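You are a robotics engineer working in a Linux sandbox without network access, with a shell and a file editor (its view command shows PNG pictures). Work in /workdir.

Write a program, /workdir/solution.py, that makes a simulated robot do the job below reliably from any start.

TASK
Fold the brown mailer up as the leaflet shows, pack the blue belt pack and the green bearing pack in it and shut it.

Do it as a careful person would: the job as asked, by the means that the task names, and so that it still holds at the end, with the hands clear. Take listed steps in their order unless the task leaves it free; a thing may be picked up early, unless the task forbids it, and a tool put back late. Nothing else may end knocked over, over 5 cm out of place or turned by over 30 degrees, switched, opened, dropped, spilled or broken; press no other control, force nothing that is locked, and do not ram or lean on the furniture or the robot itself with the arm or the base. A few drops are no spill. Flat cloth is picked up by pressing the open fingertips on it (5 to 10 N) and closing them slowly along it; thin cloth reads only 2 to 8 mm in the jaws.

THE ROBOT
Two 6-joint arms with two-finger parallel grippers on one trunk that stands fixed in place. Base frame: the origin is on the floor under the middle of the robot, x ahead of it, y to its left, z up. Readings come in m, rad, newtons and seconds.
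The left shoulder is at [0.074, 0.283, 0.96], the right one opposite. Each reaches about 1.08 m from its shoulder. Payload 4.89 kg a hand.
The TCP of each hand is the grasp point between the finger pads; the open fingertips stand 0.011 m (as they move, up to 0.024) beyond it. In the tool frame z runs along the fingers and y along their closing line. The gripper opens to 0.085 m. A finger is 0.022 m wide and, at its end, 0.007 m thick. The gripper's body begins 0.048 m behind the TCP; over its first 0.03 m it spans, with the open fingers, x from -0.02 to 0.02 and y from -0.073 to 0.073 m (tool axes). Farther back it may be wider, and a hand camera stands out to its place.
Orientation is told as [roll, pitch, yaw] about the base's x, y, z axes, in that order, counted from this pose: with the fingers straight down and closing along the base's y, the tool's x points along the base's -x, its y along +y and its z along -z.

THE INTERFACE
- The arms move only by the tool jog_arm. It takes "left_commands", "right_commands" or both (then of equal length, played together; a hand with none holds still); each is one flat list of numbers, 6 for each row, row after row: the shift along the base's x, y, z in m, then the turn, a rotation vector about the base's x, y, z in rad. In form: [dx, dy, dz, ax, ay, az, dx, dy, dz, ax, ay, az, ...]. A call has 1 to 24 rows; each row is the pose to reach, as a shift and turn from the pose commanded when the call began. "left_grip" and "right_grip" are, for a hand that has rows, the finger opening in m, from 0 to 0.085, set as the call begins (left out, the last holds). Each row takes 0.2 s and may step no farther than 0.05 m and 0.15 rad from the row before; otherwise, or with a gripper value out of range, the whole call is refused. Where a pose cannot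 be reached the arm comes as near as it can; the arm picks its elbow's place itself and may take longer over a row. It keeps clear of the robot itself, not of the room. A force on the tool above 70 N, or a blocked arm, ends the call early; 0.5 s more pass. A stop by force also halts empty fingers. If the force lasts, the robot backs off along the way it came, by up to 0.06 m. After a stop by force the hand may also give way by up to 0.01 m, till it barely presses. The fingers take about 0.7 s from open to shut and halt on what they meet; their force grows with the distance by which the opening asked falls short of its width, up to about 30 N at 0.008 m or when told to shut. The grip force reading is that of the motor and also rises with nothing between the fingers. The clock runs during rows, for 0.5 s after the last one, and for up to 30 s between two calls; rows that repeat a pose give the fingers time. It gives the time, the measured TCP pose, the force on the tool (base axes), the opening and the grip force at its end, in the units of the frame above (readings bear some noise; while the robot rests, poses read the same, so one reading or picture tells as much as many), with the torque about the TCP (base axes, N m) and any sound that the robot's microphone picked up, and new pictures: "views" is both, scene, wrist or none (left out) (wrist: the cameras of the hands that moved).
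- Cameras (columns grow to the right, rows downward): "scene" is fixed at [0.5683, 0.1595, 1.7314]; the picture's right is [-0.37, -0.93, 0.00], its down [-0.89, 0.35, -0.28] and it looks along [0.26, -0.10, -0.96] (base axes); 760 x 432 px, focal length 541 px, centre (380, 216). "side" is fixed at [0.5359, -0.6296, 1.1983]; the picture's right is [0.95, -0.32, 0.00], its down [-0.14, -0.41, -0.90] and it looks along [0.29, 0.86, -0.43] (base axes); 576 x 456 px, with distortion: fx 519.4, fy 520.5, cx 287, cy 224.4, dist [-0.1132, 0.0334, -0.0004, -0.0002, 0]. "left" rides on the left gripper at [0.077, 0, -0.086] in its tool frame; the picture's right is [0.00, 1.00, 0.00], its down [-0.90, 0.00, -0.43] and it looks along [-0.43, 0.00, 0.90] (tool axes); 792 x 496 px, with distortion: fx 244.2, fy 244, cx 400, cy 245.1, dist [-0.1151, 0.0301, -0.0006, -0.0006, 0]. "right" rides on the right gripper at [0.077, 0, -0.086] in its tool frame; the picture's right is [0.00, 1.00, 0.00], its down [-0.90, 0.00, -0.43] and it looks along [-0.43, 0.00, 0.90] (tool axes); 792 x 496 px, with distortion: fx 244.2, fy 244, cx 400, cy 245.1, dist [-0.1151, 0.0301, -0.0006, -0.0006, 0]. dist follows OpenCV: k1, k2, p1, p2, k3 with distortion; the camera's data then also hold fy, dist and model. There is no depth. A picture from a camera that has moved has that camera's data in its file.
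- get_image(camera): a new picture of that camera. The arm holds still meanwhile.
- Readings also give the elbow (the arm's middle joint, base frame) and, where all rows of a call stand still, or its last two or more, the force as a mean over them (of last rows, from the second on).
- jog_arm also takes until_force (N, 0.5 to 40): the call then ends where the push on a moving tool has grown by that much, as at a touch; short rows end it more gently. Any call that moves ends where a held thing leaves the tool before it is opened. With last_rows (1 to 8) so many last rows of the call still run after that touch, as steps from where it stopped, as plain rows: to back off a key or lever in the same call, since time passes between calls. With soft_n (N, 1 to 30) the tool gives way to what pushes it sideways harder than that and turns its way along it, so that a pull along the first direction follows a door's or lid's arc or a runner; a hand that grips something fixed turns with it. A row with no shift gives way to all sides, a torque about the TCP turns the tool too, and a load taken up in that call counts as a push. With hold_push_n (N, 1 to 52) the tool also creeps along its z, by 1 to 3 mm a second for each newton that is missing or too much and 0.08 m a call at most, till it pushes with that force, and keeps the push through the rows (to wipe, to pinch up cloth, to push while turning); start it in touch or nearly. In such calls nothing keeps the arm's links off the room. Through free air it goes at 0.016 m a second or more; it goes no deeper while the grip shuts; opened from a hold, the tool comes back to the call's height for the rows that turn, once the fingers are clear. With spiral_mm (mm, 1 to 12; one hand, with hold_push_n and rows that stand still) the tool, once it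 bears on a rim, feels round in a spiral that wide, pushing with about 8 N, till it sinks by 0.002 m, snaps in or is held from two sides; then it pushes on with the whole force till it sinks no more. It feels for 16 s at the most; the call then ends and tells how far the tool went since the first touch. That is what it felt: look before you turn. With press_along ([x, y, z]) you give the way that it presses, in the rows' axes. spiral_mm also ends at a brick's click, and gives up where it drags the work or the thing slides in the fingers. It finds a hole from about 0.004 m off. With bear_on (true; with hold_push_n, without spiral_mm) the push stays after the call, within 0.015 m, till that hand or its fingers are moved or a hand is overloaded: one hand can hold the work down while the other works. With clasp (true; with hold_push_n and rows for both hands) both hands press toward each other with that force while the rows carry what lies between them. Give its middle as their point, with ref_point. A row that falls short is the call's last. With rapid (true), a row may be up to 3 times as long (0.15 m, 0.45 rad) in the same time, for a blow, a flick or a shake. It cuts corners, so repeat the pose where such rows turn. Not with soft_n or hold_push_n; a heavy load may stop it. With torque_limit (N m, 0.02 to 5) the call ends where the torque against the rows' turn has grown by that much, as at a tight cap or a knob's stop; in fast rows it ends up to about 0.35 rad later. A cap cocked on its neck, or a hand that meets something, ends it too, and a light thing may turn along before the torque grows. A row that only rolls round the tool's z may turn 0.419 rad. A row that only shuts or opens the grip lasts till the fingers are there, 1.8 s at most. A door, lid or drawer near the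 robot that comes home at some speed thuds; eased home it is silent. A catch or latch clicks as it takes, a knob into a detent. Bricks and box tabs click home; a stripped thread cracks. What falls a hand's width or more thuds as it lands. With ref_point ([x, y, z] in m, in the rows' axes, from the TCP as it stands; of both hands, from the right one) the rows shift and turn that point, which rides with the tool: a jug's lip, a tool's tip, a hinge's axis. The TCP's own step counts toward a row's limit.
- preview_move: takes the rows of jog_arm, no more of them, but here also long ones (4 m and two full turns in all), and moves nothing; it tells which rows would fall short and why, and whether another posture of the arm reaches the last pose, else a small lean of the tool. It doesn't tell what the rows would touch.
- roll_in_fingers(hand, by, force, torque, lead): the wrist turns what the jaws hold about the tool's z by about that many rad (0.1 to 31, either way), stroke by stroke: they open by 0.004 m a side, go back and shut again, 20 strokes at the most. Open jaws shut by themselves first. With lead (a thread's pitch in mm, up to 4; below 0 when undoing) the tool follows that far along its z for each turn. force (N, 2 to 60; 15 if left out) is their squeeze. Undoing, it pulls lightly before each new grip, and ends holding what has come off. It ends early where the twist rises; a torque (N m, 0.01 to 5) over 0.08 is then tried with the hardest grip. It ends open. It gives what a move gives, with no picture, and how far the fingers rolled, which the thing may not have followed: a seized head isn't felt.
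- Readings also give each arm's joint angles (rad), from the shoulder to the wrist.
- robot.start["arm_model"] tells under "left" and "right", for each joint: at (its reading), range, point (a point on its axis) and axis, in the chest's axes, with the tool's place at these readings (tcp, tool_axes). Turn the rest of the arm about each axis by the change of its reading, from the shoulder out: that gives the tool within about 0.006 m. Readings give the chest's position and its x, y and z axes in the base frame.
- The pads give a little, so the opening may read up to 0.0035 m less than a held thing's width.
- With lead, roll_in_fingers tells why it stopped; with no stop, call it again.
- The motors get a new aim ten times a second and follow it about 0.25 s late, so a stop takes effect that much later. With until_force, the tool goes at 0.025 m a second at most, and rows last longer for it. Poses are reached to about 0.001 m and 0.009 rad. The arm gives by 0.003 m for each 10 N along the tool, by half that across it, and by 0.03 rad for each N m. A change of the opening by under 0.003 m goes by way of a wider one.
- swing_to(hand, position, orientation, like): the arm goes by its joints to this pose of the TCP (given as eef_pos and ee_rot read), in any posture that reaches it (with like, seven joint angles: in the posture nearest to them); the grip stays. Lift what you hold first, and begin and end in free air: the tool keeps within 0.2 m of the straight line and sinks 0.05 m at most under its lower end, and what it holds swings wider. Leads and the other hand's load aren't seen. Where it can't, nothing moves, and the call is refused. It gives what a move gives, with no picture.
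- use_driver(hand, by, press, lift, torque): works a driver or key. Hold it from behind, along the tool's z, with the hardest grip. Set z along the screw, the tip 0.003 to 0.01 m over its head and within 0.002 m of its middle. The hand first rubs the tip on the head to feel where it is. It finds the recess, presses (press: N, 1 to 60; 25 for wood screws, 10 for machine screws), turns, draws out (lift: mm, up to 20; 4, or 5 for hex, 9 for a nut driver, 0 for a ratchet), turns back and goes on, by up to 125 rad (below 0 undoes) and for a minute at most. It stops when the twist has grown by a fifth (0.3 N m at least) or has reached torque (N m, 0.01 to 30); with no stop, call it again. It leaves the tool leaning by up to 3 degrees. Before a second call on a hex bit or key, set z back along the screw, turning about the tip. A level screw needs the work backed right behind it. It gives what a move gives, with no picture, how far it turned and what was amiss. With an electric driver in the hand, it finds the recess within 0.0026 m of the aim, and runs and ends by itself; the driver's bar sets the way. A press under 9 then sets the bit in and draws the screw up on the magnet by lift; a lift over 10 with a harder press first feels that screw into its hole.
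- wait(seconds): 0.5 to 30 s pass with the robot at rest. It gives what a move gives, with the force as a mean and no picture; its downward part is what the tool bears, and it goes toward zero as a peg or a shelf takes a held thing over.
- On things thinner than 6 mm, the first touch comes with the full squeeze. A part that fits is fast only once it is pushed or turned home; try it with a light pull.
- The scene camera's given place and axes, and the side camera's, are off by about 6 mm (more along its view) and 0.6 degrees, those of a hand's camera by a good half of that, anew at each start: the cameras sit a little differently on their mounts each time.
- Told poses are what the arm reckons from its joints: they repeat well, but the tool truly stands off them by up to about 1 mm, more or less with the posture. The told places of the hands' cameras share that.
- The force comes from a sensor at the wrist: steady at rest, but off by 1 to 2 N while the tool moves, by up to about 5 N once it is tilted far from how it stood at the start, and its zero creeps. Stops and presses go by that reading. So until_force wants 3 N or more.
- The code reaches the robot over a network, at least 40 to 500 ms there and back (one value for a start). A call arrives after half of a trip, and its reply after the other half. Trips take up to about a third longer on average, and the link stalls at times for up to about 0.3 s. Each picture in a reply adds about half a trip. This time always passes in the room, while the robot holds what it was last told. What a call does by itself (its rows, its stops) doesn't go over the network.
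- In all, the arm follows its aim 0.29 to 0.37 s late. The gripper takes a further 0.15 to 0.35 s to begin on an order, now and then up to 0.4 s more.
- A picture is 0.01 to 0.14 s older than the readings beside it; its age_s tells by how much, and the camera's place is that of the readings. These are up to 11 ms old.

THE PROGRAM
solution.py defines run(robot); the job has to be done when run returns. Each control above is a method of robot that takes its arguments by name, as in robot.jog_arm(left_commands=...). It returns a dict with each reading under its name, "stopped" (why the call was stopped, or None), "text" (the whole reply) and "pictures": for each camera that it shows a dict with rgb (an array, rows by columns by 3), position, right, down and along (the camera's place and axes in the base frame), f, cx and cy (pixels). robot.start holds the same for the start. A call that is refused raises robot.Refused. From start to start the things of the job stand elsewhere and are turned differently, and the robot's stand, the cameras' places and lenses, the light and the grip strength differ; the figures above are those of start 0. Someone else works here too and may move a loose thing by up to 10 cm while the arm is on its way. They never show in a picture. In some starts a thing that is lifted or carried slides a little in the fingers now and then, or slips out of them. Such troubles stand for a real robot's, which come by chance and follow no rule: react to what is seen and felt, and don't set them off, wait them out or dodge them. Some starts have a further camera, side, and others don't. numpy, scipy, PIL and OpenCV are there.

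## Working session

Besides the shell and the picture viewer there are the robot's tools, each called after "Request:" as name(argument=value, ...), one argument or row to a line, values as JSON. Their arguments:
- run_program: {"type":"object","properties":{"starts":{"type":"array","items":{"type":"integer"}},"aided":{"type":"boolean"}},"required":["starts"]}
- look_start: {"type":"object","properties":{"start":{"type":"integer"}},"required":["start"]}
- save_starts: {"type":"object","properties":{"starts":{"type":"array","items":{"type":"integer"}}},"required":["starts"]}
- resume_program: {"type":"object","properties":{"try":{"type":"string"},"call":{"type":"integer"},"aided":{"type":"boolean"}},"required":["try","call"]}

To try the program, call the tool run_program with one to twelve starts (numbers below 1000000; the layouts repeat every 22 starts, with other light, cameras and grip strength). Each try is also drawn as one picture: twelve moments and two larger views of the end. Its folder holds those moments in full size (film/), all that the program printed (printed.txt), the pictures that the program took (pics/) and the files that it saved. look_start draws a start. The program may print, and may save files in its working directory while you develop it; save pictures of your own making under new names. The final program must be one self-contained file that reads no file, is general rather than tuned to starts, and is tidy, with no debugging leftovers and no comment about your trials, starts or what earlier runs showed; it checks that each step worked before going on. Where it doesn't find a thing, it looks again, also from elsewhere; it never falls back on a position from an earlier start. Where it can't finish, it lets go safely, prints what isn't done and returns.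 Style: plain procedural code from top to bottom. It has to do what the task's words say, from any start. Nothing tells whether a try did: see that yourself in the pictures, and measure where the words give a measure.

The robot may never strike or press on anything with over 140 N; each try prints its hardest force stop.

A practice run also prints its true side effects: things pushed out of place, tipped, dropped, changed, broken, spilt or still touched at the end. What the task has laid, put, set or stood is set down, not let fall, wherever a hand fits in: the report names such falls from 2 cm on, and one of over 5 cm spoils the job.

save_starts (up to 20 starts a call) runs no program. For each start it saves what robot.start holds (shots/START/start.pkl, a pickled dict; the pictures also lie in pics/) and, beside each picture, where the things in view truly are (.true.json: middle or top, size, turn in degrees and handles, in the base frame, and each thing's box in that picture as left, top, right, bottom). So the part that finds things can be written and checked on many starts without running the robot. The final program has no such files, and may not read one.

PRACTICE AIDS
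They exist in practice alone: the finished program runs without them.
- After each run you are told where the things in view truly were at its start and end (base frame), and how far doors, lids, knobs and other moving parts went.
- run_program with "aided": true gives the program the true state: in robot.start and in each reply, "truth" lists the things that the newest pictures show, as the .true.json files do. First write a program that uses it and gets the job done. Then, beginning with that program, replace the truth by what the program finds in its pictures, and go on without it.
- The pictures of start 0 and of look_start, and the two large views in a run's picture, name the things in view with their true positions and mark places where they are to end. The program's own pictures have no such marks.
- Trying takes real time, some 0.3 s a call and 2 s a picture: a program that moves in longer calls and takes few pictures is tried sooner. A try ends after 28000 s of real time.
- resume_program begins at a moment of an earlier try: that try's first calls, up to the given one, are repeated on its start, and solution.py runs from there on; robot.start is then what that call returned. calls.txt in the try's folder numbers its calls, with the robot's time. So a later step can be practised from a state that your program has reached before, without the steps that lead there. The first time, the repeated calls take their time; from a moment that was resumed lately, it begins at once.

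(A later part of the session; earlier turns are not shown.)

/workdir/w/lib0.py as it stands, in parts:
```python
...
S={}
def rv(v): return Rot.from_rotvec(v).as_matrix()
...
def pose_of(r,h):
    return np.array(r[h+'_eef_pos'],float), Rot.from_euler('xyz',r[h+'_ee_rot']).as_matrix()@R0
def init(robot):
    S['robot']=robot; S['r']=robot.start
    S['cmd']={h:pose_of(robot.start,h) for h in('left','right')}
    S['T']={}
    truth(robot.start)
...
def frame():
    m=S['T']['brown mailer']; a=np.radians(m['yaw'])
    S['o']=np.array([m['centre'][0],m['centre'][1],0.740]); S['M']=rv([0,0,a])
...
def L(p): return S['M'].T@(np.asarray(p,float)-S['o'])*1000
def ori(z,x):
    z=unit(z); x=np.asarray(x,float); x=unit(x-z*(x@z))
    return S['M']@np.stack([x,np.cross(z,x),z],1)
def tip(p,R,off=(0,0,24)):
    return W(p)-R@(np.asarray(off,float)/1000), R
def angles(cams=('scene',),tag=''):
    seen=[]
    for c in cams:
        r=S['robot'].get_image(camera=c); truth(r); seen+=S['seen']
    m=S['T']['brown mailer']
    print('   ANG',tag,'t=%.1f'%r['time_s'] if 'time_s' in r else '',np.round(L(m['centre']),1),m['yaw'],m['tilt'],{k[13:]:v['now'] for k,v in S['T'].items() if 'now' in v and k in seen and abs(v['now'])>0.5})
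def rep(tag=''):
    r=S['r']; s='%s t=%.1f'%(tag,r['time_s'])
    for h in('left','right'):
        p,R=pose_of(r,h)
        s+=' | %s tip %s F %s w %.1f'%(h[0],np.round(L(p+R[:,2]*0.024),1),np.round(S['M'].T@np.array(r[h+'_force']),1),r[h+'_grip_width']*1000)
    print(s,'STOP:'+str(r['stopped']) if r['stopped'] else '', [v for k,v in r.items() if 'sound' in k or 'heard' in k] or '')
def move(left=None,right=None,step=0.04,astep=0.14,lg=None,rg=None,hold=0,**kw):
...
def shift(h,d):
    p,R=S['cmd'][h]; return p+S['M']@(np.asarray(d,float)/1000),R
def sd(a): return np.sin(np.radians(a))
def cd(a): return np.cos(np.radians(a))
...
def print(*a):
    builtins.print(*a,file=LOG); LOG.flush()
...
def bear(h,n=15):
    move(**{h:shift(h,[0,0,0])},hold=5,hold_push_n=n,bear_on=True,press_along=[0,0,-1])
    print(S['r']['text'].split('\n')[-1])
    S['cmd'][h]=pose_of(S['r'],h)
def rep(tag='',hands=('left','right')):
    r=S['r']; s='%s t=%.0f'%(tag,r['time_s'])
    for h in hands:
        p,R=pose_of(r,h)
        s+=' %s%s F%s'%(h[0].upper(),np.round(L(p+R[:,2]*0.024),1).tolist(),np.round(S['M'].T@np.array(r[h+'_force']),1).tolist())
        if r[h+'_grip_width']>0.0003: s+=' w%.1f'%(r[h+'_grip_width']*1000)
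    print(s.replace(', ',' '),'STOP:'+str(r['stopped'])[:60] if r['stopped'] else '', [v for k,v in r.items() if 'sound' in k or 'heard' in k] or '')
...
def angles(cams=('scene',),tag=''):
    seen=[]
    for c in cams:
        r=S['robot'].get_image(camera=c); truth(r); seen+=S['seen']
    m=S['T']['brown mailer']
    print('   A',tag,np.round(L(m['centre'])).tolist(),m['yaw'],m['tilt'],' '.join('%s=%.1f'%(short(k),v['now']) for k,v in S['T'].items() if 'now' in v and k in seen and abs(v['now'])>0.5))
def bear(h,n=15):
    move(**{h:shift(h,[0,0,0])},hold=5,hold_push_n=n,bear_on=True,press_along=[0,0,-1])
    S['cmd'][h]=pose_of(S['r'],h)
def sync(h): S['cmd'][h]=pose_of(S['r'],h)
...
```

Request:
run_program(
  starts=[3],
  aided=true,
)

```text
start 3: the program ran to its end; ended at 140 s after 77 calls; force stops 0; side effects: mailer is still touched; picture: runs/006_start3/film.png
truly, at the start (base frame, m): brown mailer middle [0.745, 0.05, 0.741], turned -90.0 degrees; blue belt pack middle [0.836, 0.354, 0.748], turned -87.0 degrees; brown mailer inside top [0.749, 0.05, 0.743], turned -90.0 degrees; green bearing pack middle [0.858, -0.163, 0.748], turned -85.0 degrees; green cloth middle [0.738, -0.399, 0.755], its own corners [[0.784, -0.355, 0.741], [0.672, -0.386, 0.741], [0.655, -0.457, 0.741], [0.863, -0.426, 0.741]], 30% lying open; brown mailer left inner wall middle [0.745, 0.236, 0.741], turned to 0.0 degrees (shut 90.0, open 0.0); brown mailer right inner wall middle [0.746, -0.137, 0.741], turned to 0.0 degrees (shut 90.0, open 0.0); brown mailer left wall top middle [0.745, 0.205, 0.741], turned to 0.0 degrees (shut 90.0, open 0.0); brown mailer right wall top middle [0.746, -0.105, 0.741], turned to 0.0 degrees (shut 90.0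, open 0.0); purple dusting nozzle middle [0.902, -0.305, 0.779], turned -90.0 degrees; brown mailer left outer wall middle [0.745, 0.172, 0.741], turned to -0.0 degrees (shut 90.0, open 0.0); brown mailer right front ear middle [0.661, -0.065, 0.741], turned to -0.0 degrees (shut 90.0, open 0.0); brown mailer left front ear middle [0.661, 0.164, 0.741], turned to -0.0 degrees (shut 90.0, open 0.0); brown mailer right outer wall middle [0.746, -0.073, 0.741], turned to -0.0 degrees (shut 90.0, open 0.0); white narrow nozzle middle [0.902, -0.395, 0.782], turned -90.0 degrees; brown mailer left back ear middle [0.829, 0.165, 0.741], turned to 0.0 degrees (shut 90.0, open 0.0)
truly, at the end (base frame, m): brown mailer middle [0.716, 0.061, 0.741], turned -71.0 degrees; blue belt pack middle [0.836, 0.354, 0.748], turned -87.0 degrees; brown mailer inside top [0.719, 0.062, 0.743], turned -71.0 degrees; green bearing pack middle [0.858, -0.163, 0.748], turned -85.0 degrees; brown mailer front wall middle [0.647, 0.037, 0.766], turned to 57.0 degrees (shut 90.0, open 0.0); brown mailer left front ear middle [0.61, 0.146, 0.765], turned to 0.0 degrees (shut 90.0, open 0.0); brown mailer left outer wall middle [0.675, 0.177, 0.742], turned to 0.1 degrees (shut 90.0, open 0.0); brown mailer back wall middle [0.796, 0.089, 0.742], turned to -0.0 degrees (shut 90.0, open 0.0); brown mailer right front ear middle [0.686, -0.071, 0.765], turned to 0.0 degrees (shut 90.0, open 0.0); brown mailer left wall top middle [0.664, 0.207, 0.742], turned to -0.0 degrees (shut 90.0, open 0.0); brown mailer right outer wall middle [0.756, -0.054, 0.742], turned to 0.0 degrees (shut 90.0, open 0.0); brown mailer left back ear middle [0.757, 0.197, 0.742], turned to 0.1 degrees (shut 90.0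, open 0.0); brown mailer left inner wall middle [0.654, 0.237, 0.742], turned to -0.0 degrees (shut 90.0, open 0.0); brown mailer right wall top middle [0.767, -0.085, 0.742], turned to -0.0 degrees (shut 90.0, open 0.0); brown mailer right back ear middle [0.833, -0.019, 0.742], turned to 0.1 degrees (shut 90.0, open 0.0); brown mailer right inner wall middle [0.777, -0.115, 0.742], turned to -0.0 degrees (shut 90.0, open 0.0)
truly, parts that move: brown mailer left inner wall turns from 90 (shut) to 0 (open) degrees: 0 at the start, 0 to 0 on the way, -0 at the end; brown mailer right inner wall turns from 90 (shut) to 0 (open) degrees: 0 at the start, 0 to 0 on the way, -0 at the end; brown mailer left wall top turns from 90 (shut) to 0 (open) degrees: 0 at the start, 0 to 0 on the way, -0 at the end; brown mailer right wall top turns from 90 (shut) to 0 (open) degrees: 0 at the start, 0 to 0 on the way, -0 at the end; brown mailer left outer wall turns from 90 (shut) to 0 (open) degrees: -0 at the start, -0 to 0.2 on the way, 0.1 at the end; brown mailer right front ear turns from 90 (shut) to 0 (open) degrees: -0 at the start, -0 to -0 on the way, 0 at the end; brown mailer left front ear turns from 90 (shut) to 0 (open) degrees: -0 at the start, -0 to -0 on the way, 0 at the end; brown mailer right outer wall turns from 90 (shut) to 0 (open) degrees: -0 at the start, -0 to 0.1 on the way, 0 at the end
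```

```bash
/workdir/lg
```

```text
/workdir/runs/006_start3
touch t=4 L[-0.5 29.5 4.9] F[-0.1 -0.5 0.3] R[29.7 -259.8 14.6] F[0.4 -0.9 -0.4] STOP:stopped in row 1 (left hand): the force on the tool changed  
press t=6 L[-0.5 29.5 4.4] F[-0.1 -2.1 5.0] R[29.7 -259.9 14.7] F[0.5 -0.6 -0.4]  
drag t=7 L[-0.6 -18.6 4.8] F[-0.9 2.0 4.1] R[29.7 -259.8 14.6] F[0.6 -0.4 0.0]  
drag t=9 L[-1.0 -74.1 4.4] F[-0.8 2.5 5.2] R[29.7 -259.8 14.6] F[0.4 -0.7 -0.4]  
   A  [4.0, -48.0, 1.0] -89.0 0 
press t=11 L[-5.5 -26.0 3.9] F[-2.0 0.4 9.2] R[22.0 -212.3 14.7] F[0.3 -0.5 0.1]  
under t=13 L[-5.5 -26.0 3.9] F[-2.3 0.0 8.8] R[39.6 -98.7 -30.5] F[0.6 -1.2 0.1]  
arc-20 t=15 R[39.4 -103.8 -21.1] F[0.5 -0.7 -2.4]  
   A  [0.0, 0.0, 1.0] -89.0 0 fw=4.5
arc-10 t=17 R[39.3 -105.8 -14.1] F[-0.3 -0.7 -2.9]  
   A  [0.0, 0.0, 1.0] -89.0 0 fw=9.2
arc0 t=19 R[39.5 -106.2 -6.7] F[0.7 -1.6 -4.4]  
   A  [0.0, 0.0, 1.0] -89.0 0 fw=14.8
   A released [0.0, 1.0, 1.0] -89.0 0 fw=5.8
arc0 t=24 R[39.8 -106.1 -6.8] F[0.9 -1.8 -3.6]  
   A  [0.0, 1.0, 1.0] -89.0 0 fw=14.3
arc10 t=26 R[39.4 -106.3 0.7] F[0.3 -2.0 -4.5]  
   A  [0.0, 1.0, 1.0] -89.0 0 fw=20.1
arc20 t=28 R[39.8 -104.2 8.3] F[0.8 -1.3 -4.4]  
   A  [0.0, 1.0, 1.0] -89.0 0 fw=27.5
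   A released [0.0, 1.0, 1.0] -89.0 0 fw=11.0
arc20 t=33 R[39.5 -103.9 6.9] F[0.1 -2.8 -3.5]  
   A  [0.0, 1.0, 1.0] -89.0 0 fw=26.9
arc30 t=35 R[39.8 -101.1 15.1] F[0.8 -1.7 -3.7]  
   A  [1.0, 1.0, 1.0] -89.0 0 fw=34.6
arc40 t=37 R[40.0 -96.9 20.6] F[-0.9 -2.2 -4.2]  
   A  [1.0, 1.0, 1.0] -89.0 0 fw=41.4
   A released [1.0, 1.0, 1.0] -89.0 0 fw=18.8
arc40 t=43 R[39.5 -96.7 20.2] F[-0.9 -2.6 -3.7]  
   A  [1.0, 1.0, 1.0] -89.0 0 fw=41.3
arc50 t=45 R[39.7 -92.2 24.9] F[0.2 -4.3 -4.4]  
   A  [1.0, 1.0, 1.0] -88.0 0 fw=48.6
arc60 t=47 R[39.8 -86.2 29.5] F[1.3 -4.1 -4.2]  
   A  [1.0, 1.0, 1.0] -88.0 0 fw=58.7
   A released [1.0, 1.0, 1.0] -88.0 0 fw=28.6
arc70 t=53 R[39.3 -79.7 32.5] F[0.7 -4.9 -2.6]  
   A  [1.0, 1.0, 1.0] -88.0 0 fw=68.2
arc80 t=55 R[39.6 -72.6 35.2] F[1.4 -5.2 -1.6]  
   A  [1.0, 1.0, 1.0] -88.0 0 fw=78.4
arc90 t=58 R[39.2 -65.5 35.9] F[-0.1 -5.2 -0.2]  
   A  [1.0, 1.0, 1.0] -88.0 0 fw=88.3
   A released [1.0, 1.0, 1.0] -88.0 0 fw=45.5
   A 20s [1.0, 1.0, 1.0] -88.0 0 fw=45.4
arc90 t=86 R[39.2 -65.9 35.8] F[0.4 -4.5 0.4]  
   A  [1.0, 1.0, 1.0] -88.0 0 fw=87.6
arc100 t=88 R[39.3 -57.9 35.7] F[-0.9 -4.4 0.2]  
   A  [1.0, 1.0, 1.0] -88.0 0 fw=98.6
arc110 t=90 R[39.1 -52.0 35.8] F[-0.4 -8.0 5.0]  
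   A  [0.0, 3.0, 1.0] -87.0 0 fw=101.3
   A released [0.0, 3.0, 1.0] -87.0 0 fw=56.0
arc110 t=98 R[39.5 -51.2 34.8] F[-0.4 -7.4 3.1]  
   A  [-1.0, 4.0, 1.0] -86.0 0 fw=100.4
arc120 t=100 R[39.7 -45.6 33.2] F[1.0 -10.8 5.5]  
   A  [-4.0, 10.0, 1.0] -83.0 0 fw=97.5
arc130 t=102 R[39.5 -40.5 28.0] F[1.1 -10.7 5.5]  
   A  [-9.0, 16.0, 1.0] -78.0 0 fw=91.2
   A released [-8.0, 16.0, 1.0] -78.0 0 fw=57.0
   A 20s [-8.0, 16.0, 1.0] -78.0 0 fw=57.0
arc130 t=132 R[39.5 -40.0 27.3] F[1.1 -9.2 2.9]  
   A  [-9.0, 17.0, 1.0] -77.0 0 fw=90.1
arc140 t=134 R[39.2 -35.2 23.1] F[2.1 -11.5 5.8]  
   A  [-13.0, 19.0, 1.0] -74.0 0 fw=88.5
arc150 t=136 R[39.3 -31.2 16.7] F[2.7 -13.1 4.7]  
   A  [-16.0, 20.0, 1.0] -71.0 0 fw=88.2
   A released [-15.0, 19.0, 1.0] -71.0 0 fw=57.0
end t=140 L[-6.2 -25.2 4.0] F[-2.8 2.8 8.8] R[39.4 -104.9 -17.7] F[0.9 -0.3 0.6]  
```

```bash
cd /workdir
cat > w/e5.py <<'EOF'
def run(robot):
    init(robot); frame()
    R=('right',)
    RL=ori([0,0,-1],[0,-1,0])
    RR=ori([0,sd(45),-cd(45)],[0,-1,0])
    r=move(left=tip([0,60,15],RL,(0,0,11)),right=tip([30,-280,15],RR),lg=0.085,rg=0)
    r=move(left=tip([0,60,0],RL,(0,0,11)),until_force=6); rep('touch')
    move(left=shift('left',[0,0,-4]),hold=1); rep('press')
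    move(left=shift('left',[0,-50,0]),step=0.01); rep('drag'); angles(('left',))
    p,Q=S['cmd']['left']
    move(left=(p,rv([0,0,0.3])@Q),astep=0.05); rep('turn'); angles(('left',))
    move(left=(p,Q),astep=0.05); angles(('left',))
    move(left=shift('left',[0,-45,0]),step=0.01); rep('drag')
    angles(('left',)); frame()
    move(left=shift('left',[0,0,20]),lg=0); sync('left')
    RL=ori([sd(30),0,-cd(30)],[0,-1,0])
    move(left=tip([-10,45,15],RL))
    r=move(left=tip([-10,45,0],RL),until_force=6); rep('touch')
    bear('left',30); rep('press')
    RR=ori([0,sd(45),-cd(45)],[0,-1,0])
    off=(-11,0,24)
    def at(a,rr=45):
        t=np.interp(a,[45,120],[45,5])
        return tip([30,-56.5-rr*cd(a)-3*sd(a),1.5+rr*sd(a)-3*cd(a)],ori([-sd(20)*(a>45),sd(t),-cd(t)],[0,-1,0]),(np.interp(a,[100,130],[-11,0]),0,24))
    move(right=[tip([30,-160,-25],RR,off),at(-35)],hold=1); rep('under')
    cur=-35
    for top in (100,115,130,145,160,172):
        move(right=[at(b) for b in range(cur,top,10)]+[at(top)],hold=3); rep('arc%d'%top)
        angles(R)
        move(right=[at(b) for b in range(top,30,-10)]+[at(30)],hold=2); cur=30; angles(R,'released')
    robot.wait(seconds=20); angles(R,'20s')
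    rep('end')
EOF
cat w/lib0.py w/e5.py > solution.py
```

```text
(no output)
```

Request:
run_program(
  starts=[3],
  aided=true,
)

```text
start 3: the program ran to its end; ended at 102 s after 42 calls; force stops 0; side effects: mailer is still touched; picture: runs/007_start3/film.png
truly, at the start (base frame, m): brown mailer middle [0.745, 0.05, 0.741], turned -90.0 degrees; blue belt pack middle [0.836, 0.354, 0.748], turned -87.0 degrees; brown mailer inside top [0.749, 0.05, 0.743], turned -90.0 degrees; green bearing pack middle [0.858, -0.163, 0.748], turned -85.0 degrees; green cloth middle [0.738, -0.399, 0.755], its own corners [[0.784, -0.355, 0.741], [0.672, -0.386, 0.741], [0.655, -0.457, 0.741], [0.863, -0.426, 0.741]], 30% lying open; brown mailer left inner wall middle [0.745, 0.236, 0.741], turned to 0.0 degrees (shut 90.0, open 0.0); brown mailer right inner wall middle [0.746, -0.137, 0.741], turned to 0.0 degrees (shut 90.0, open 0.0); brown mailer left wall top middle [0.745, 0.205, 0.741], turned to 0.0 degrees (shut 90.0, open 0.0); brown mailer right wall top middle [0.746, -0.105, 0.741], turned to 0.0 degrees (shut 90.0, open 0.0); purple dusting nozzle middle [0.902, -0.305, 0.779], turned -90.0 degrees; brown mailer left outer wall middle [0.745, 0.172, 0.741], turned to -0.0 degrees (shut 90.0, open 0.0); brown mailer right front ear middle [0.661, -0.065, 0.741], turned to -0.0 degrees (shut 90.0, open 0.0); brown mailer left front ear middle [0.661, 0.164, 0.741], turned to -0.0 degrees (shut 90.0, open 0.0); brown mailer right outer wall middle [0.746, -0.073, 0.741], turned to -0.0 degrees (shut 90.0, open 0.0); white narrow nozzle middle [0.902, -0.395, 0.782], turned -90.0 degrees; brown mailer left back ear middle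 [0.829, 0.165, 0.741], turned to 0.0 degrees (shut 90.0, open 0.0)
truly, at the end (base frame, m): brown mailer middle [0.689, 0.048, 0.741], turned -89.0 degrees; blue belt pack middle [0.836, 0.354, 0.748], turned -87.0 degrees; brown mailer inside top [0.693, 0.048, 0.743], turned -89.0 degrees; green bearing pack middle [0.858, -0.163, 0.748], turned -85.0 degrees; brown mailer back wall middle [0.775, 0.05, 0.741], turned to 0.1 degrees (shut 90.0, open 0.0); brown mailer front wall middle [0.634, 0.047, 0.77], turned to 92.2 degrees (shut 90.0, open 0.0); brown mailer right front ear middle [0.621, -0.063, 0.77], turned to -39.9 degrees (shut 90.0, open 0.0); brown mailer left back ear middle [0.771, 0.165, 0.742], turned to 0.1 degrees (shut 90.0, open 0.0); brown mailer left outer wall middle [0.686, 0.17, 0.742], turned to 0.2 degrees (shut 90.0, open 0.0); brown mailer lid middle [0.859, 0.052, 0.742], turned to -0.0 degrees (shut 90.0, open 0.0); brown mailer left wall top middle [0.686, 0.203, 0.742], turned to -0.0 degrees (shut 90.0, open 0.0); brown mailer right back ear middle [0.776, -0.065, 0.742], turned to 0.1 degrees (shut 90.0, open 0.0); brown mailer left front ear middle [0.615, 0.155, 0.77], turned to -39.9 degrees (shut 90.0, open 0.0); brown mailer left lid wing middle [0.857, 0.155, 0.742], turned to 0.2 degrees (shut 90.0, open 0.0); brown mailer right outer wall middle [0.692, -0.075, 0.742], turned to 0.2 degrees (shut 90.0, open 0.0); brown mailer left inner wall middle [0.685, 0.235, 0.742], turned to -0.0 degrees (shut 90.0, open 0.0)
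truly, parts that move: brown mailer left inner wall turns from 90 (shut) to 0 (open) degrees: 0 at the start, 0 to 0 on the way, -0 at the end; brown mailer right inner wall turns from 90 (shut) to 0 (open) degrees: 0 at the start, 0 to 0 on the way, 0 at the end; brown mailer left wall top turns from 90 (shut) to 0 (open) degrees: 0 at the start, 0 to 0 on the way, -0 at the end; brown mailer right wall top turns from 90 (shut) to 0 (open) degrees: 0 at the start, 0 to 0 on the way, -0 at the end; brown mailer left outer wall turns from 90 (shut) to 0 (open) degrees: -0 at the start, -0 to 0.8 on the way, 0.2 at the end; brown mailer right front ear turns from 90 (shut) to 0 (open) degrees: -0 at the start, -78.4 to -0 on the way, -39.9 at the end; brown mailer left front ear turns from 90 (shut) to 0 (open) degrees: -0 at the start, -78.4 to -0 on the way, -39.9 at the end; brown mailer right outer wall turns from 90 (shut) to 0 (open) degrees: -0 at the start, -0 to 0.6 on the way, 0.2 at the end
```

```bash
/workdir/lg
```

```text
/workdir/runs/007_start3
touch t=4 L[-0.1 59.7 -10.2] F[0.2 0.5 0.2] w85.2 R[30.0 -280.2 15.1] F[0.5 -0.8 -0.4] STOP:stopped in row 1 (left hand): the force on the tool changed  
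press t=6 L[-0.1 59.7 -10.4] F[-0.7 -1.8 7.1] w85.6 R[30.0 -280.4 15.2] F[0.5 -0.6 -0.4]  
drag t=8 L[-0.3 11.1 -10.2] F[0.0 3.2 6.1] w85.6 R[30.0 -280.4 15.1] F[-0.0 -0.4 0.1]  
   A  [1.0, -29.0, 1.0] -90.0 0 
turn t=10 L[-0.2 9.8 -10.1] F[-1.1 1.5 7.8] w85.6 R[29.9 -280.3 15.1] F[0.4 -0.4 0.1]  
   A  [1.0, -30.0, 1.0] -89.0 0 
   A  [1.0, -30.0, 1.0] -89.0 0 
drag t=14 L[-0.7 -33.6 -10.3] F[-0.5 3.9 6.5] w85.6 R[30.0 -280.4 15.1] F[0.2 -0.4 -0.1]  
   A  [1.0, -59.0, 1.0] -90.0 0 
touch t=19 L[-9.3 45.0 4.9] F[-0.1 -0.4 1.9] R[29.0 -221.2 15.1] F[0.2 -0.4 0.2] STOP:stopped in row 1 (left hand): the force on the tool changed  
press t=21 L[-9.6 45.3 3.2] F[-1.5 -10.0 30.1] R[28.9 -221.7 15.5] F[-0.2 -0.6 0.2]  
under t=23 L[-9.5 45.6 3.2] F[-1.7 -9.7 29.8] R[30.0 -100.1 -34.4] F[0.7 -1.1 0.4]  
arc100 t=28 L[-9.4 46.4 3.4] F[-0.5 -6.2 28.4] R[28.8 -63.9 44.0] F[0.3 -3.7 -2.0]  
   A  [1.0, 1.0, 2.0] -89.0 0 low=0.8 row=0.6 fw=93.5
   A released [1.0, 1.0, 1.0] -89.0 0 low=0.8 row=0.6 fw=48.4
arc115 t=36 L[-9.3 46.7 3.4] F[-0.7 -5.1 28.5] R[29.6 -47.6 44.3] F[-0.7 -3.9 0.3]  
   A  [1.0, 2.0, 1.0] -89.0 0 low=0.8 row=0.6 fw=113.9
   A released [1.0, 2.0, 1.0] -89.0 0 low=0.8 row=0.6 fw=59.9
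arc130 t=45 L[-9.1 46.9 3.4] F[-0.9 -4.6 28.6] R[30.1 -31.4 39.8] F[0.6 -2.9 0.8]  
   A  [1.0, 2.0, 1.0] -89.0 0 fw=132.7
   A released [1.0, 2.0, 1.0] -89.0 0 fw=70.8
arc145 t=55 L[-9.0 47.5 3.5] F[-0.3 -3.5 29.5] R[29.6 -24.6 32.1] F[-0.0 -9.6 4.9]  
   A  [1.0, 2.0, 1.0] -89.0 0 rfe=-18.7 lfe=-18.7 fw=143.4
   A released [1.0, 2.0, 1.0] -89.0 0 rfe=-5.3 lfe=-5.3 fw=79.1
arc160 t=65 L[-9.2 48.4 3.4] F[-0.0 -1.6 29.2] R[29.1 -17.9 23.7] F[0.6 -9.7 7.1]  
   A  [1.0, 3.0, 1.0] -89.0 0 rfe=-59.9 lfe=-59.9 fw=155.7
   A released [1.0, 3.0, 1.0] -89.0 0 rfe=-28.6 lfe=-28.6 fw=86.4
arc172 t=75 L[-9.2 48.2 3.6] F[-0.4 0.2 30.1] R[29.8 -15.0 18.3] F[2.7 -13.1 17.8]  
   A  [1.0, 3.0, 1.0] -89.0 0 rfe=-78.4 lfe=-78.4 fw=161.2
   A released [1.0, 3.0, 1.0] -89.0 0 rfe=-39.9 lfe=-39.9 fw=92.2
   A 20s [1.0, 3.0, 1.0] -89.0 0 rfe=-39.9 lfe=-39.9 fw=92.2
end t=80 L[-9.3 48.2 3.6] F[-0.5 -1.3 29.8] R[29.9 -104.5 13.6] F[0.5 -0.2 0.7]  
```

```bash
cd /workdir
cat >> w/lib0.py <<'EOF'
def tipz(w):
    y=37.0-(85-w)/2
    return 11+np.sqrt(57.5**2-y*y)-44.0
EOF
cat > w/e6.py <<'EOF'
def run(robot):
    init(robot); frame()
    R=('right',)
    RL=ori([sd(25),0,-cd(25)],[-1,0,0])
    w=50
    r=move(left=tip([0,0,15],RL),lg=0)
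    r=move(left=tip([0,0,0],RL),until_force=6); rep('touch')
    bear('left',30); rep('press')
    for th,dp in ((10,2),(20,2),(30,2),(45,2),(10,5),(20,5),(30,5),(45,5)):
        RR=ori([-sd(th),0,-cd(th)],[0,-1,0])
        sg=-1 if (S['M'].T@RR[:,1])[2]>0 else 1
        off=np.array([0,sg*w/2,tipz(w)])
        def C():
            p,Q=pose_of(S['r'],'right'); return np.round(L(p+Q@off/1000),1).tolist(), np.round(S['M'].T@np.array(S['r']['right_force']),1).tolist()
        move(right=tip([220,0,25],RR,off),rg=w/1000); move(right=tip([220,0,10],RR,off))
        move(right=tip([220,0,-5],RR,off),until_force=3); z0=C()[0][2]
        print('th',th,'dp',dp,'touch',C())
        for x in (218,212,209,205):
            move(right=tip([x,0,z0-dp],RR,off),step=0.002,hold=1); print('    ',x,C())
            if C()[1][0]>22: break
        angles(R)
        move(right=tip([x,0,z0+8],RR,off),step=0.003,hold=1); angles(R)
        move(right=tip([235,0,z0+10],RR,off)); angles(R); frame()
    rep('end')
EOF
cat w/lib0.py w/e6.py > solution.py
```

```text
(no output)
```

Request:
run_program(
  starts=[13],
  aided=true,
)

```text
start 13: the program ran to its end; ended at 128 s after 99 calls; force stops 0; side effects: mailer is still touched; picture: runs/008_start13/film.png
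truly, at the start (base frame, m): brown mailer middle [0.749, 0.162, 0.741], turned -101.0 degrees; blue belt pack middle [0.938, 0.381, 0.748], turned 65.0 degrees; brown mailer inside top [0.753, 0.162, 0.743], turned -101.0 degrees; green bearing pack middle [0.956, -0.12, 0.748], turned -61.0 degrees; brown mailer left front ear middle [0.689, 0.291, 0.741], turned to -0.0 degrees (shut 90.0, open 0.0); brown mailer left inner wall middle [0.786, 0.345, 0.741], turned to 0.0 degrees (shut 90.0, open 0.0); brown mailer left wall top middle [0.78, 0.314, 0.741], turned to 0.0 degrees (shut 90.0, open 0.0); brown mailer left outer wall middle [0.773, 0.282, 0.741], turned to -0.0 degrees (shut 90.0, open 0.0); brown mailer left back ear middle [0.854, 0.258, 0.741], turned to 0.0 degrees (shut 90.0, open 0.0); brown mailer front wall middle [0.666, 0.179, 0.741], turned to 0.0 degrees (shut 90.0, open 0.0); brown mailer right inner wall middle [0.712, -0.021, 0.741], turned to 0.0 degrees (shut 90.0, open 0.0); brown mailer right front ear middle [0.644, 0.066, 0.741], turned to -0.0 degrees (shut 90.0, open 0.0); brown mailer back wall middle [0.833, 0.145, 0.741], turned to -0.0 degrees (shut 90.0, open 0.0); brown mailer right wall top middle [0.719, 0.01, 0.741], turned to 0.0 degrees (shut 90.0, open 0.0); brown mailer left lid wing middle [0.936, 0.23, 0.741], turned to 0.0 degrees (shut 90.0, open 0.0); brown mailer right outer wall middle [0.725, 0.042, 0.741], turned to -0.0 degrees (shut 90.0, open 0.0)
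truly, at the end (base frame, m): brown mailer middle [0.751, 0.163, 0.741], turned -101.0 degrees; blue belt pack middle [0.938, 0.381, 0.748], turned 65.0 degrees; brown mailer inside top [0.755, 0.163, 0.743], turned -101.0 degrees; green bearing pack middle [0.956, -0.12, 0.748], turned -61.0 degrees; brown mailer right inner wall middle [0.715, -0.02, 0.744], turned to 0.9 degrees (shut 90.0, open 0.0); brown mailer right wall top middle [0.721, 0.012, 0.742], turned to 0.8 degrees (shut 90.0, open 0.0); brown mailer front wall middle [0.667, 0.18, 0.742], turned to 0.0 degrees (shut 90.0, open 0.0); brown mailer back wall middle [0.835, 0.147, 0.741], turned to 0.0 degrees (shut 90.0, open 0.0); brown mailer left outer wall middle [0.775, 0.284, 0.742], turned to 0.0 degrees (shut 90.0, open 0.0); brown mailer right outer wall middle [0.727, 0.043, 0.742], turned to 0.7 degrees (shut 90.0, open 0.0); brown mailer left front ear middle [0.691, 0.292, 0.742], turned to 0.0 degrees (shut 90.0, open 0.0); brown mailer left back ear middle [0.856, 0.26, 0.742], turned to 0.0 degrees (shut 90.0, open 0.0); brown mailer left wall top middle [0.781, 0.315, 0.742], turned to -0.0 degrees (shut 90.0, open 0.0); brown mailer right back ear middle [0.811, 0.034, 0.742], turned to 0.0 degrees (shut 90.0, open 0.0); brown mailer right front ear middle [0.646, 0.067, 0.742], turned to 0.0 degrees (shut 90.0, open 0.0); brown mailer lid middle [0.917, 0.13, 0.742], turned to -0.0 degrees (shut 90.0, open 0.0)
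truly, parts that move: brown mailer left front ear turns from 90 (shut) to 0 (open) degrees: -0 at the start, -0 to -0 on the way, 0 at the end; brown mailer left inner wall turns from 90 (shut) to 0 (open) degrees: 0 at the start, 0 to 0 on the way, -0 at the end; brown mailer left wall top turns from 90 (shut) to 0 (open) degrees: 0 at the start, 0 to 0 on the way, -0 at the end; brown mailer left outer wall turns from 90 (shut) to 0 (open) degrees: -0 at the start, -0 to -0 on the way, 0 at the end; brown mailer left back ear turns from 90 (shut) to 0 (open) degrees: 0 at the start, 0 to 0 on the way, 0 at the end; brown mailer front wall turns from 90 (shut) to 0 (open) degrees: 0 at the start, 0 to 0 on the way, 0 at the end; brown mailer right inner wall turns from 90 (shut) to 0 (open) degrees: 0 at the start, 0 to 5.4 on the way, 0.9 at the end; brown mailer right front ear turns from 90 (shut) to 0 (open) degrees: -0 at the start, -0 to -0 on the way, 0 at the end
```

```bash
/workdir/lg
```

```text
/workdir/runs/008_start13
touch t=5 L[-0.3 -0.0 7.1] F[-0.1 -0.2 0.8] R[304.6 -144.0 259.0] F[-0.3 -0.5 0.1] w85.1 STOP:stopped in row 1 (left hand): the force on the tool changed  
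press t=7 L[-0.4 -0.0 6.7] F[0.7 -9.5 31.0] R[304.8 -144.7 259.3] F[-0.1 0.2 0.3] w85.1  
th 10 dp 2 touch ([219.9, 0.2, 0.7], [-0.5, -1.7, 2.1])
     218 ([219.4, 0.3, 0.8], [3.3, 0.1, 5.1])
     212 ([213.6, 0.1, 0.9], [4.1, 1.3, 4.8])
     209 ([212.1, 0.1, 0.4], [6.5, -1.2, 4.4])
     205 ([210.2, 0.2, 0.4], [14.1, -2.3, 4.9])
   A  [-1.0, 1.0, 1.0] -101.0 0 
   A  [-1.0, 1.0, 1.0] -101.0 0 riw=3.8 rwt=3.4
   A  [-1.0, 1.0, 1.0] -101.0 0 riw=1.0 rwt=0.9
th 20 dp 2 touch ([220.0, 0.1, 1.8], [0.2, -1.5, 1.8])
     218 ([219.2, 0.2, 1.7], [3.8, -0.8, 6.0])
     212 ([213.0, -0.0, 1.6], [3.6, -2.3, 4.0])
     209 ([211.9, 0.1, 1.7], [8.5, -3.8, 4.3])
     205 ([210.9, 0.2, 1.5], [15.9, -2.4, 4.1])
   A  [0.0, 0.0, 1.0] -101.0 0 riw=1.0 rwt=0.9
   A  [0.0, 0.0, 1.0] -101.0 0 riw=5.4 rwt=5.2
   A  [0.0, 0.0, 1.0] -101.0 0 riw=1.0 rwt=0.8
th 30 dp 2 touch ([220.3, 0.1, 2.6], [1.0, -0.8, 0.5])
     218 ([219.1, 0.2, 2.6], [3.8, -0.4, 4.8])
     212 ([213.9, -0.0, 2.6], [5.0, -1.4, 6.7])
     209 ([211.8, 0.0, 2.7], [8.3, -2.2, 7.7])
     205 ([210.8, 0.1, 2.7], [14.3, -5.9, 8.1])
   A  [0.0, 0.0, 1.0] -101.0 0 riw=0.9 rwt=0.8
   A  [0.0, 0.0, 1.0] -101.0 0 riw=5.3 rwt=5.2
   A  [0.0, 0.0, 1.0] -101.0 0 riw=0.9 rwt=0.8
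th 45 dp 2 touch ([219.8, 0.0, 4.0], [0.1, -0.9, 0.9])
     218 ([219.8, 0.1, 4.0], [4.8, -1.2, 5.5])
     212 ([213.4, -0.0, 3.9], [5.2, -0.5, 5.6])
     209 ([212.0, 0.2, 4.1], [8.5, -3.0, 7.2])
     205 ([210.8, 0.3, 4.4], [15.4, -1.8, 7.1])
   A  [0.0, 0.0, 1.0] -101.0 0 riw=0.9 rwt=0.8
   A  [-0.0, 1.0, 1.0] -101.0 0 riw=5.1 rwt=4.9
   A  [-0.0, 1.0, 1.0] -101.0 0 riw=0.8 rwt=0.7 row=0.6
th 10 dp 5 touch ([220.0, -0.2, 0.7], [0.8, 0.4, 0.9])
     218 ([219.2, 0.1, 0.7], [3.8, -1.8, 9.8])
     212 ([215.0, 0.7, 0.4], [7.5, 0.0, 9.9])
     209 ([212.1, 0.8, 0.5], [8.3, -0.7, 9.7])
     205 ([211.3, 0.9, 0.3], [15.8, -2.2, 10.5])
   A  [0.0, 0.0, 1.0] -101.0 0 riw=0.8 rwt=0.7
   A  [0.0, 0.0, 1.0] -101.0 0 riw=5.4 rwt=5.2
   A  [0.0, 0.0, 1.0] -101.0 0 riw=0.9 rwt=0.8
th 20 dp 5 touch ([220.0, -0.1, 1.8], [-0.2, -1.5, 2.9])
     218 ([219.7, 0.1, 1.4], [4.8, -4.8, 10.4])
     212 ([215.5, 1.0, 1.4], [7.4, -2.1, 9.7])
     209 ([212.6, 1.2, 1.5], [8.1, -2.2, 9.8])
     205 ([211.2, 1.6, 1.7], [14.5, -4.7, 9.4])
   A  [0.0, 0.0, 1.0] -101.0 0 riw=0.9 rwt=0.8
   A  [0.0, 0.0, 1.0] -101.0 0 riw=5.1 rwt=5.0
   A  [0.0, 0.0, 1.0] -101.0 0 riw=0.9 rwt=0.7 row=0.6
th 30 dp 5 touch ([220.2, 0.8, 2.4], [0.7, -2.8, 1.5])
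     218 ([220.5, 0.7, 2.0], [8.0, -2.6, 9.8])
     212 ([216.6, 0.8, 2.4], [10.8, -2.6, 13.5])
     209 ([213.7, 0.9, 2.5], [10.4, -3.9, 13.3])
     205 ([211.0, 0.3, 2.7], [13.5, -4.2, 14.2])
   A  [0.0, 0.0, 1.0] -101.0 0 riw=0.8 rwt=0.7
   A  [0.0, 0.0, 1.0] -101.0 0 riw=4.9 rwt=4.9
   A  [0.0, 0.0, 1.0] -101.0 0 riw=0.9 rwt=0.8 row=0.6
th 45 dp 5 touch ([219.7, -0.1, 4.1], [0.6, -1.3, 0.1])
     218 ([219.8, 0.3, 1.7], [4.8, -0.3, 6.9])
     212 ([213.7, -0.2, 1.4], [6.3, -1.2, 6.1])
     209 ([212.8, -0.3, 2.1], [10.6, -4.3, 8.7])
     205 ([211.2, -0.5, 3.5], [16.6, -5.7, 12.6])
   A  [0.0, 0.0, 1.0] -101.0 0 riw=1.0 rwt=0.8
   A  [0.0, 0.0, 1.0] -101.0 0 riw=4.8 rwt=4.5
   A  [0.0, 0.0, 1.0] -101.0 0 riw=0.9 rwt=0.8 row=0.7
end t=128 L[-0.7 0.1 6.6] F[-2.9 -4.5 31.1] R[215.5 -0.2 29.4] F[0.4 -1.7 -0.4] w50.5  
```

```bash
cd /workdir
cat > w/lib.py <<'EOF'
import numpy as np, cv2, builtins
from scipy.spatial.transform import Rotation as Rot
np.set_printoptions(precision=4, suppress=True, linewidth=200)
R0=np.diag([-1.,1.,-1.])
S={}
LOG=open('log.txt','w')
def print(*a):
    builtins.print(*a,file=LOG); LOG.flush()
def sd(a): return np.sin(np.radians(a))
def cd(a): return np.cos(np.radians(a))
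def rv(v): return Rot.from_rotvec(v).as_matrix()
def rx(a): return rv([np.radians(a),0,0])
def ry(a): return rv([0,np.radians(a),0])
def rz(a): return rv([0,0,np.radians(a)])
def unit(v):
    v=np.asarray(v,float); return v/np.linalg.norm(v)
def V(*a): return np.array(a,float)
def pose_of(r,h):
    return np.array(r[h+'_eef_pos'],float), Rot.from_euler('xyz',r[h+'_ee_rot']).as_matrix()@R0
def init(robot):
    S['robot']=robot; S['r']=robot.start; S['n']=0
    if 'left_eef_pos' not in robot.start: S['r']=robot.wait(seconds=0.5); S['n']+=1
    S['cmd']={h:pose_of(S['r'],h) for h in('left','right')}
    S['w']={h:S['r'][h+'_grip_width']*1000 for h in('left','right')}
    S['T']={}; S['seen']=[]
    truth(robot.start)
def truth(r):
    t=r.get('truth')
    if t is None: return
    S['seen']=[x['name'] for x in t]
    for x in t: S['T'][x['name']]=x
def setframe(x,y,a):
    S['o']=np.array([x,y,0.740]); S['M']=rz(a); S['yaw']=a
def frame():
    m=S['T']['brown mailer']; c=V(*m['centre'][:2]); a=m['yaw']
    ref={'left outer wall':(-93.3,0),'right outer wall':(93.3,0),'front wall':(0,-56.5),'back wall':(0,56.5)}
    A=[(0,0)];B=[c]
    for k,p in ref.items():
        if 'brown mailer '+k in S['seen']: A.append(p); B.append(V(*S['T']['brown mailer '+k]['pivot'][:2]))
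    A=V(*A)/1000;B=V(*B)
    if len(A)>2:
        a0=A-A.mean(0);b0=B-B.mean(0)
        a2=np.degrees(np.arctan2((a0[:,0]*b0[:,1]-a0[:,1]*b0[:,0]).sum(),(a0*b0).sum())); a=float(np.clip(a2,a-.5,a+.5))
    c=(B-A@rz(a)[:2,:2].T).mean(0)
    setframe(c[0],c[1],a)
def W(p): return S['o']+S['M']@(np.asarray(p,float)/1000)
def L(p): return S['M'].T@(np.asarray(p,float)-S['o'])*1000
def ori(z,x):
    z=unit(z); x=np.asarray(x,float); x=unit(x-z*(x@z))
    return np.stack([x,np.cross(z,x),z],1)
def lean(t,az,cam):
    """hand leaning by t toward azimuth az (0=+x, -90=front); cam = azimuth of the camera before leaning"""
    return rv(np.radians(t)*V(-sd(az),cd(az),0))@ori([0,0,-1],[cd(cam),sd(cam),0])
def tipz(w):
    y=37.0-(85-w)/2
    return 11+np.sqrt(57.5**2-y*y)-44.0
def tip(p,R,off=(0,0,24)):
    R=S['M']@R
    return W(p)-R@(np.asarray(off,float)/1000), R
def tipnow(h,off=None):
    p,R=pose_of(S['r'],h)
    if off is None: off=(0,0,tipz(min(85,S['r'][h+'_grip_width']*1000)))
    return L(p+R@V(*off)/1000)
def force(h): return S['M'].T@np.array(S['r'][h+'_force'])
def rep(tag='',hands=('left','right')):
    r=S['r']; s='%s #%d'%(tag,S['n'])
    for h in hands:
        s+=' %s%s F%s'%(h[0].upper(),np.round(tipnow(h),1).tolist(),np.round(force(h),1).tolist())
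        if r[h+'_grip_width']>0.0003: s+=' w%.1f'%(r[h+'_grip_width']*1000)
    print(s.replace(', ',' '))
def short(k): return ''.join(w[0] for w in k[13:].split()).replace('llw','LW').replace('rlw','RW')
def image(c,name=None):
    r=S['robot'].get_image(camera=c); truth(r); S['n']+=1
    if name: cv2.imwrite(name+'.png',r['pictures'][c]['rgb'][...,::-1])
    return r['pictures'][c]
def angles(cams=('scene',),tag='',name=None):
    seen=[]
    for c in cams:
        image(c,name and name+'_'+c); seen+=S['seen']
    S['seen']=seen
    m=S['T']['brown mailer']
    if 'o' not in S: frame()
    print('   A',tag,'#%d'%S['n'],np.round(L(m['centre'])).astype(int).tolist() if 'brown mailer' in seen else '?',m['yaw'],m['tilt'],' '.join('%s=%.0f'%(short(k),v['now']) for k,v in sorted(S['T'].items()) if 'now' in v and k in seen and abs(v['now'])>1.5))
def sync(h): S['cmd'][h]=pose_of(S['r'],h)
def note(r):
    t=[l for l in r['text'].split('\n') if not l.startswith(('left_','right_','time_s','chest','left joints','right joints'))]
    t=[l for l in t if 'changed by as much as was asked' not in l]
    if t: print('   !!#%d'%S['n'],' | '.join(t)[:230])
def move(left=None,right=None,step=0.04,astep=0.14,lg=None,rg=None,hold=0,**kw):
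    paths={h:(p if isinstance(p,list) else [p]) for h,p in(('left',left),('right',right)) if p is not None}
    n=max(len(p) for p in paths.values())
    rows={h:[] for h in paths}; cur={h:S['cmd'][h] for h in paths}
    for i in range(n):
        tg={h:paths[h][min(i,len(paths[h])-1)] for h in paths}
        dr={h:Rot.from_matrix(tg[h][1]@cur[h][1].T).as_rotvec() for h in paths}
        k=max(1,max(int(np.ceil(max(np.linalg.norm(tg[h][0]-cur[h][0])/step,np.linalg.norm(dr[h])/astep)-1e-6)) for h in paths))
        for h in paths:
            for j in range(1,k+1):
                rows[h].append((cur[h][0]+(tg[h][0]-cur[h][0])*j/k, rv(dr[h]*j/k)@cur[h][1]))
        cur=tg
    for h in paths: rows[h]+=[rows[h][-1]]*hold
    N=len(next(iter(rows.values())))
    for i in range(0,N,24):
        a=dict(kw)
        for h in paths:
            p0,Q=S['cmd'][h]
            a[h+'_commands']=[float(v) for p,R in rows[h][i:i+24] for v in np.r_[p-p0,Rot.from_matrix(R@Q.T).as_rotvec()]]
        if lg is not None and i==0: a['left_grip']=lg/1000
        if rg is not None and i==0: a['right_grip']=rg/1000
        r=S['robot'].jog_arm(**a); S['r']=r; truth(r); S['n']+=1; note(r)
        if r['stopped']:
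            for h in paths:
                pts=[S['cmd'][h]]+rows[h][i:i+24]; m=pose_of(r,h)[0]; best=None
                for (p,P),(q,Q) in zip(pts,pts[1:]):
                    t=np.clip((m-p)@(q-p)/max((q-p)@(q-p),1e-12),0,1); x=p+t*(q-p); e=np.linalg.norm(x-m)
                    if best is None or e<best[0]: best=(e,(x,rv(t*Rot.from_matrix(Q@P.T).as_rotvec())@P))
                S['cmd'][h]=best[1] if best[0]<0.003 else pose_of(r,h)
            break
        for h in paths:
            S['cmd'][h]=rows[h][min(i+23,N-1)]
            e=np.linalg.norm(S['cmd'][h][0]-pose_of(r,h)[0])
            if e>0.012: print('   off',h,round(e*1000))
    return r
def go(h,path,w=None,**kw):
    return move(**{h:path,h[0]+'g':w},**kw)
def shift(h,d):
    p,R=S['cmd'][h]; return p+S['M']@(np.asarray(d,float)/1000),R
def back(h,d):
    p,R=S['cmd'][h]; return p-R[:,2]*d/1000,R
def bear(h,n=22):
    go(h,shift(h,[0,0,-25]),until_force=4)
    go(h,shift(h,[0,0,0]),hold=5,hold_push_n=n,bear_on=True,press_along=[0,0,-1]); sync(h)
def unbear(h):
    go(h,shift(h,[0,0,14]),hold=1); sync(h)
HANDS=('left','right')
SG={'left':-1,'right':1}
OTHER={'left':'right','right':'left'}
EOF
cat > w/steps.py <<'EOF'
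def pull(goal):
    R=lean(0,0,-90)
    P=lambda h,dx,z: tip([SG[h]*(147+dx),67+dx,z],R)
    move(left=P('left',5,120),right=P('right',5,120),lg=0,rg=0)
    move(left=P('left',5,10),right=P('right',5,10))
    z={}
    for h in HANDS:
        go(h,P(h,5,-5),until_force=3); z[h]=tipnow(h)[2]; rep('table',(h,))
    a=V(S['o'][0],S['o'][1],S['yaw']); path={h:[] for h in HANDS}
    for t in np.linspace(0,1,8):
        setframe(*(a+(V(*goal)-a)*t))
        for h in HANDS: path[h].append(P(h,0,z[h]+0.3))
    move(**path,step=0.012,hold=1); rep('pulled')
    move(**{h:[P(h,3,2),P(h,3,100)] for h in HANDS})
    angles(('left','right')); frame()
def back_wall():
    RL=lean(65,180,0)
    RP=lean(30,-60,-90)
    move(left=tip([-170,175,60],RL),right=tip([45,-100,20],RP))
    go('right',tip([45,-100,-10],RP),step=0.005,hold=1); angles(('left','right'),'seesaw','ss')
    go('left',[tip([-160,175,13],RL),tip([-112,175,13],RL)],step=0.02); rep('under')
    RH=lean(55,-45,135)
    go('right',[tip([45,-100,30],RP)],step=0.01)
    go('right',[tip([60,-50,90],lean(30,-45,20)),tip([65,-5,60],RH),tip([65,-5,35],RH)]); angles(('left','right'),'propped')
    go('right',tip([65,-5,18],RH),step=0.005); bear('right'); rep('hold'); angles(('left','right'),'held')
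    at=lambda a: tip([-112,56.5+118*cd(a)+9*sd(a),1.5+118*sd(a)-np.interp(a,[10,90,140],[12,0,-12])],RL)
    cur=10
    for top in (30,60,90,110,125,140):
        go('left',[at(a) for a in range(cur+5,top+1,5)],hold=1); cur=top; rep('arc%d'%top); angles(('left',))
    angles(('scene','side'),'top','top')
    go('left',[at(a) for a in range(cur-10,55,-10)]); go('left',shift('left',[-60,0,0])); angles(('left','right'),'rest')
EOF
cat > w/r.py <<'EOF'
def run(robot):
    init(robot); frame()
    pull((0.645,0.10,-90)); back_wall()
EOF
cat > mk <<'EOF'
#!/bin/bash
cd /workdir; cat w/lib.py w/steps.py w/r.py > solution.py; python3 -m py_compile solution.py
EOF
chmod +x mk; ./mk
```

```text
(no output)
```

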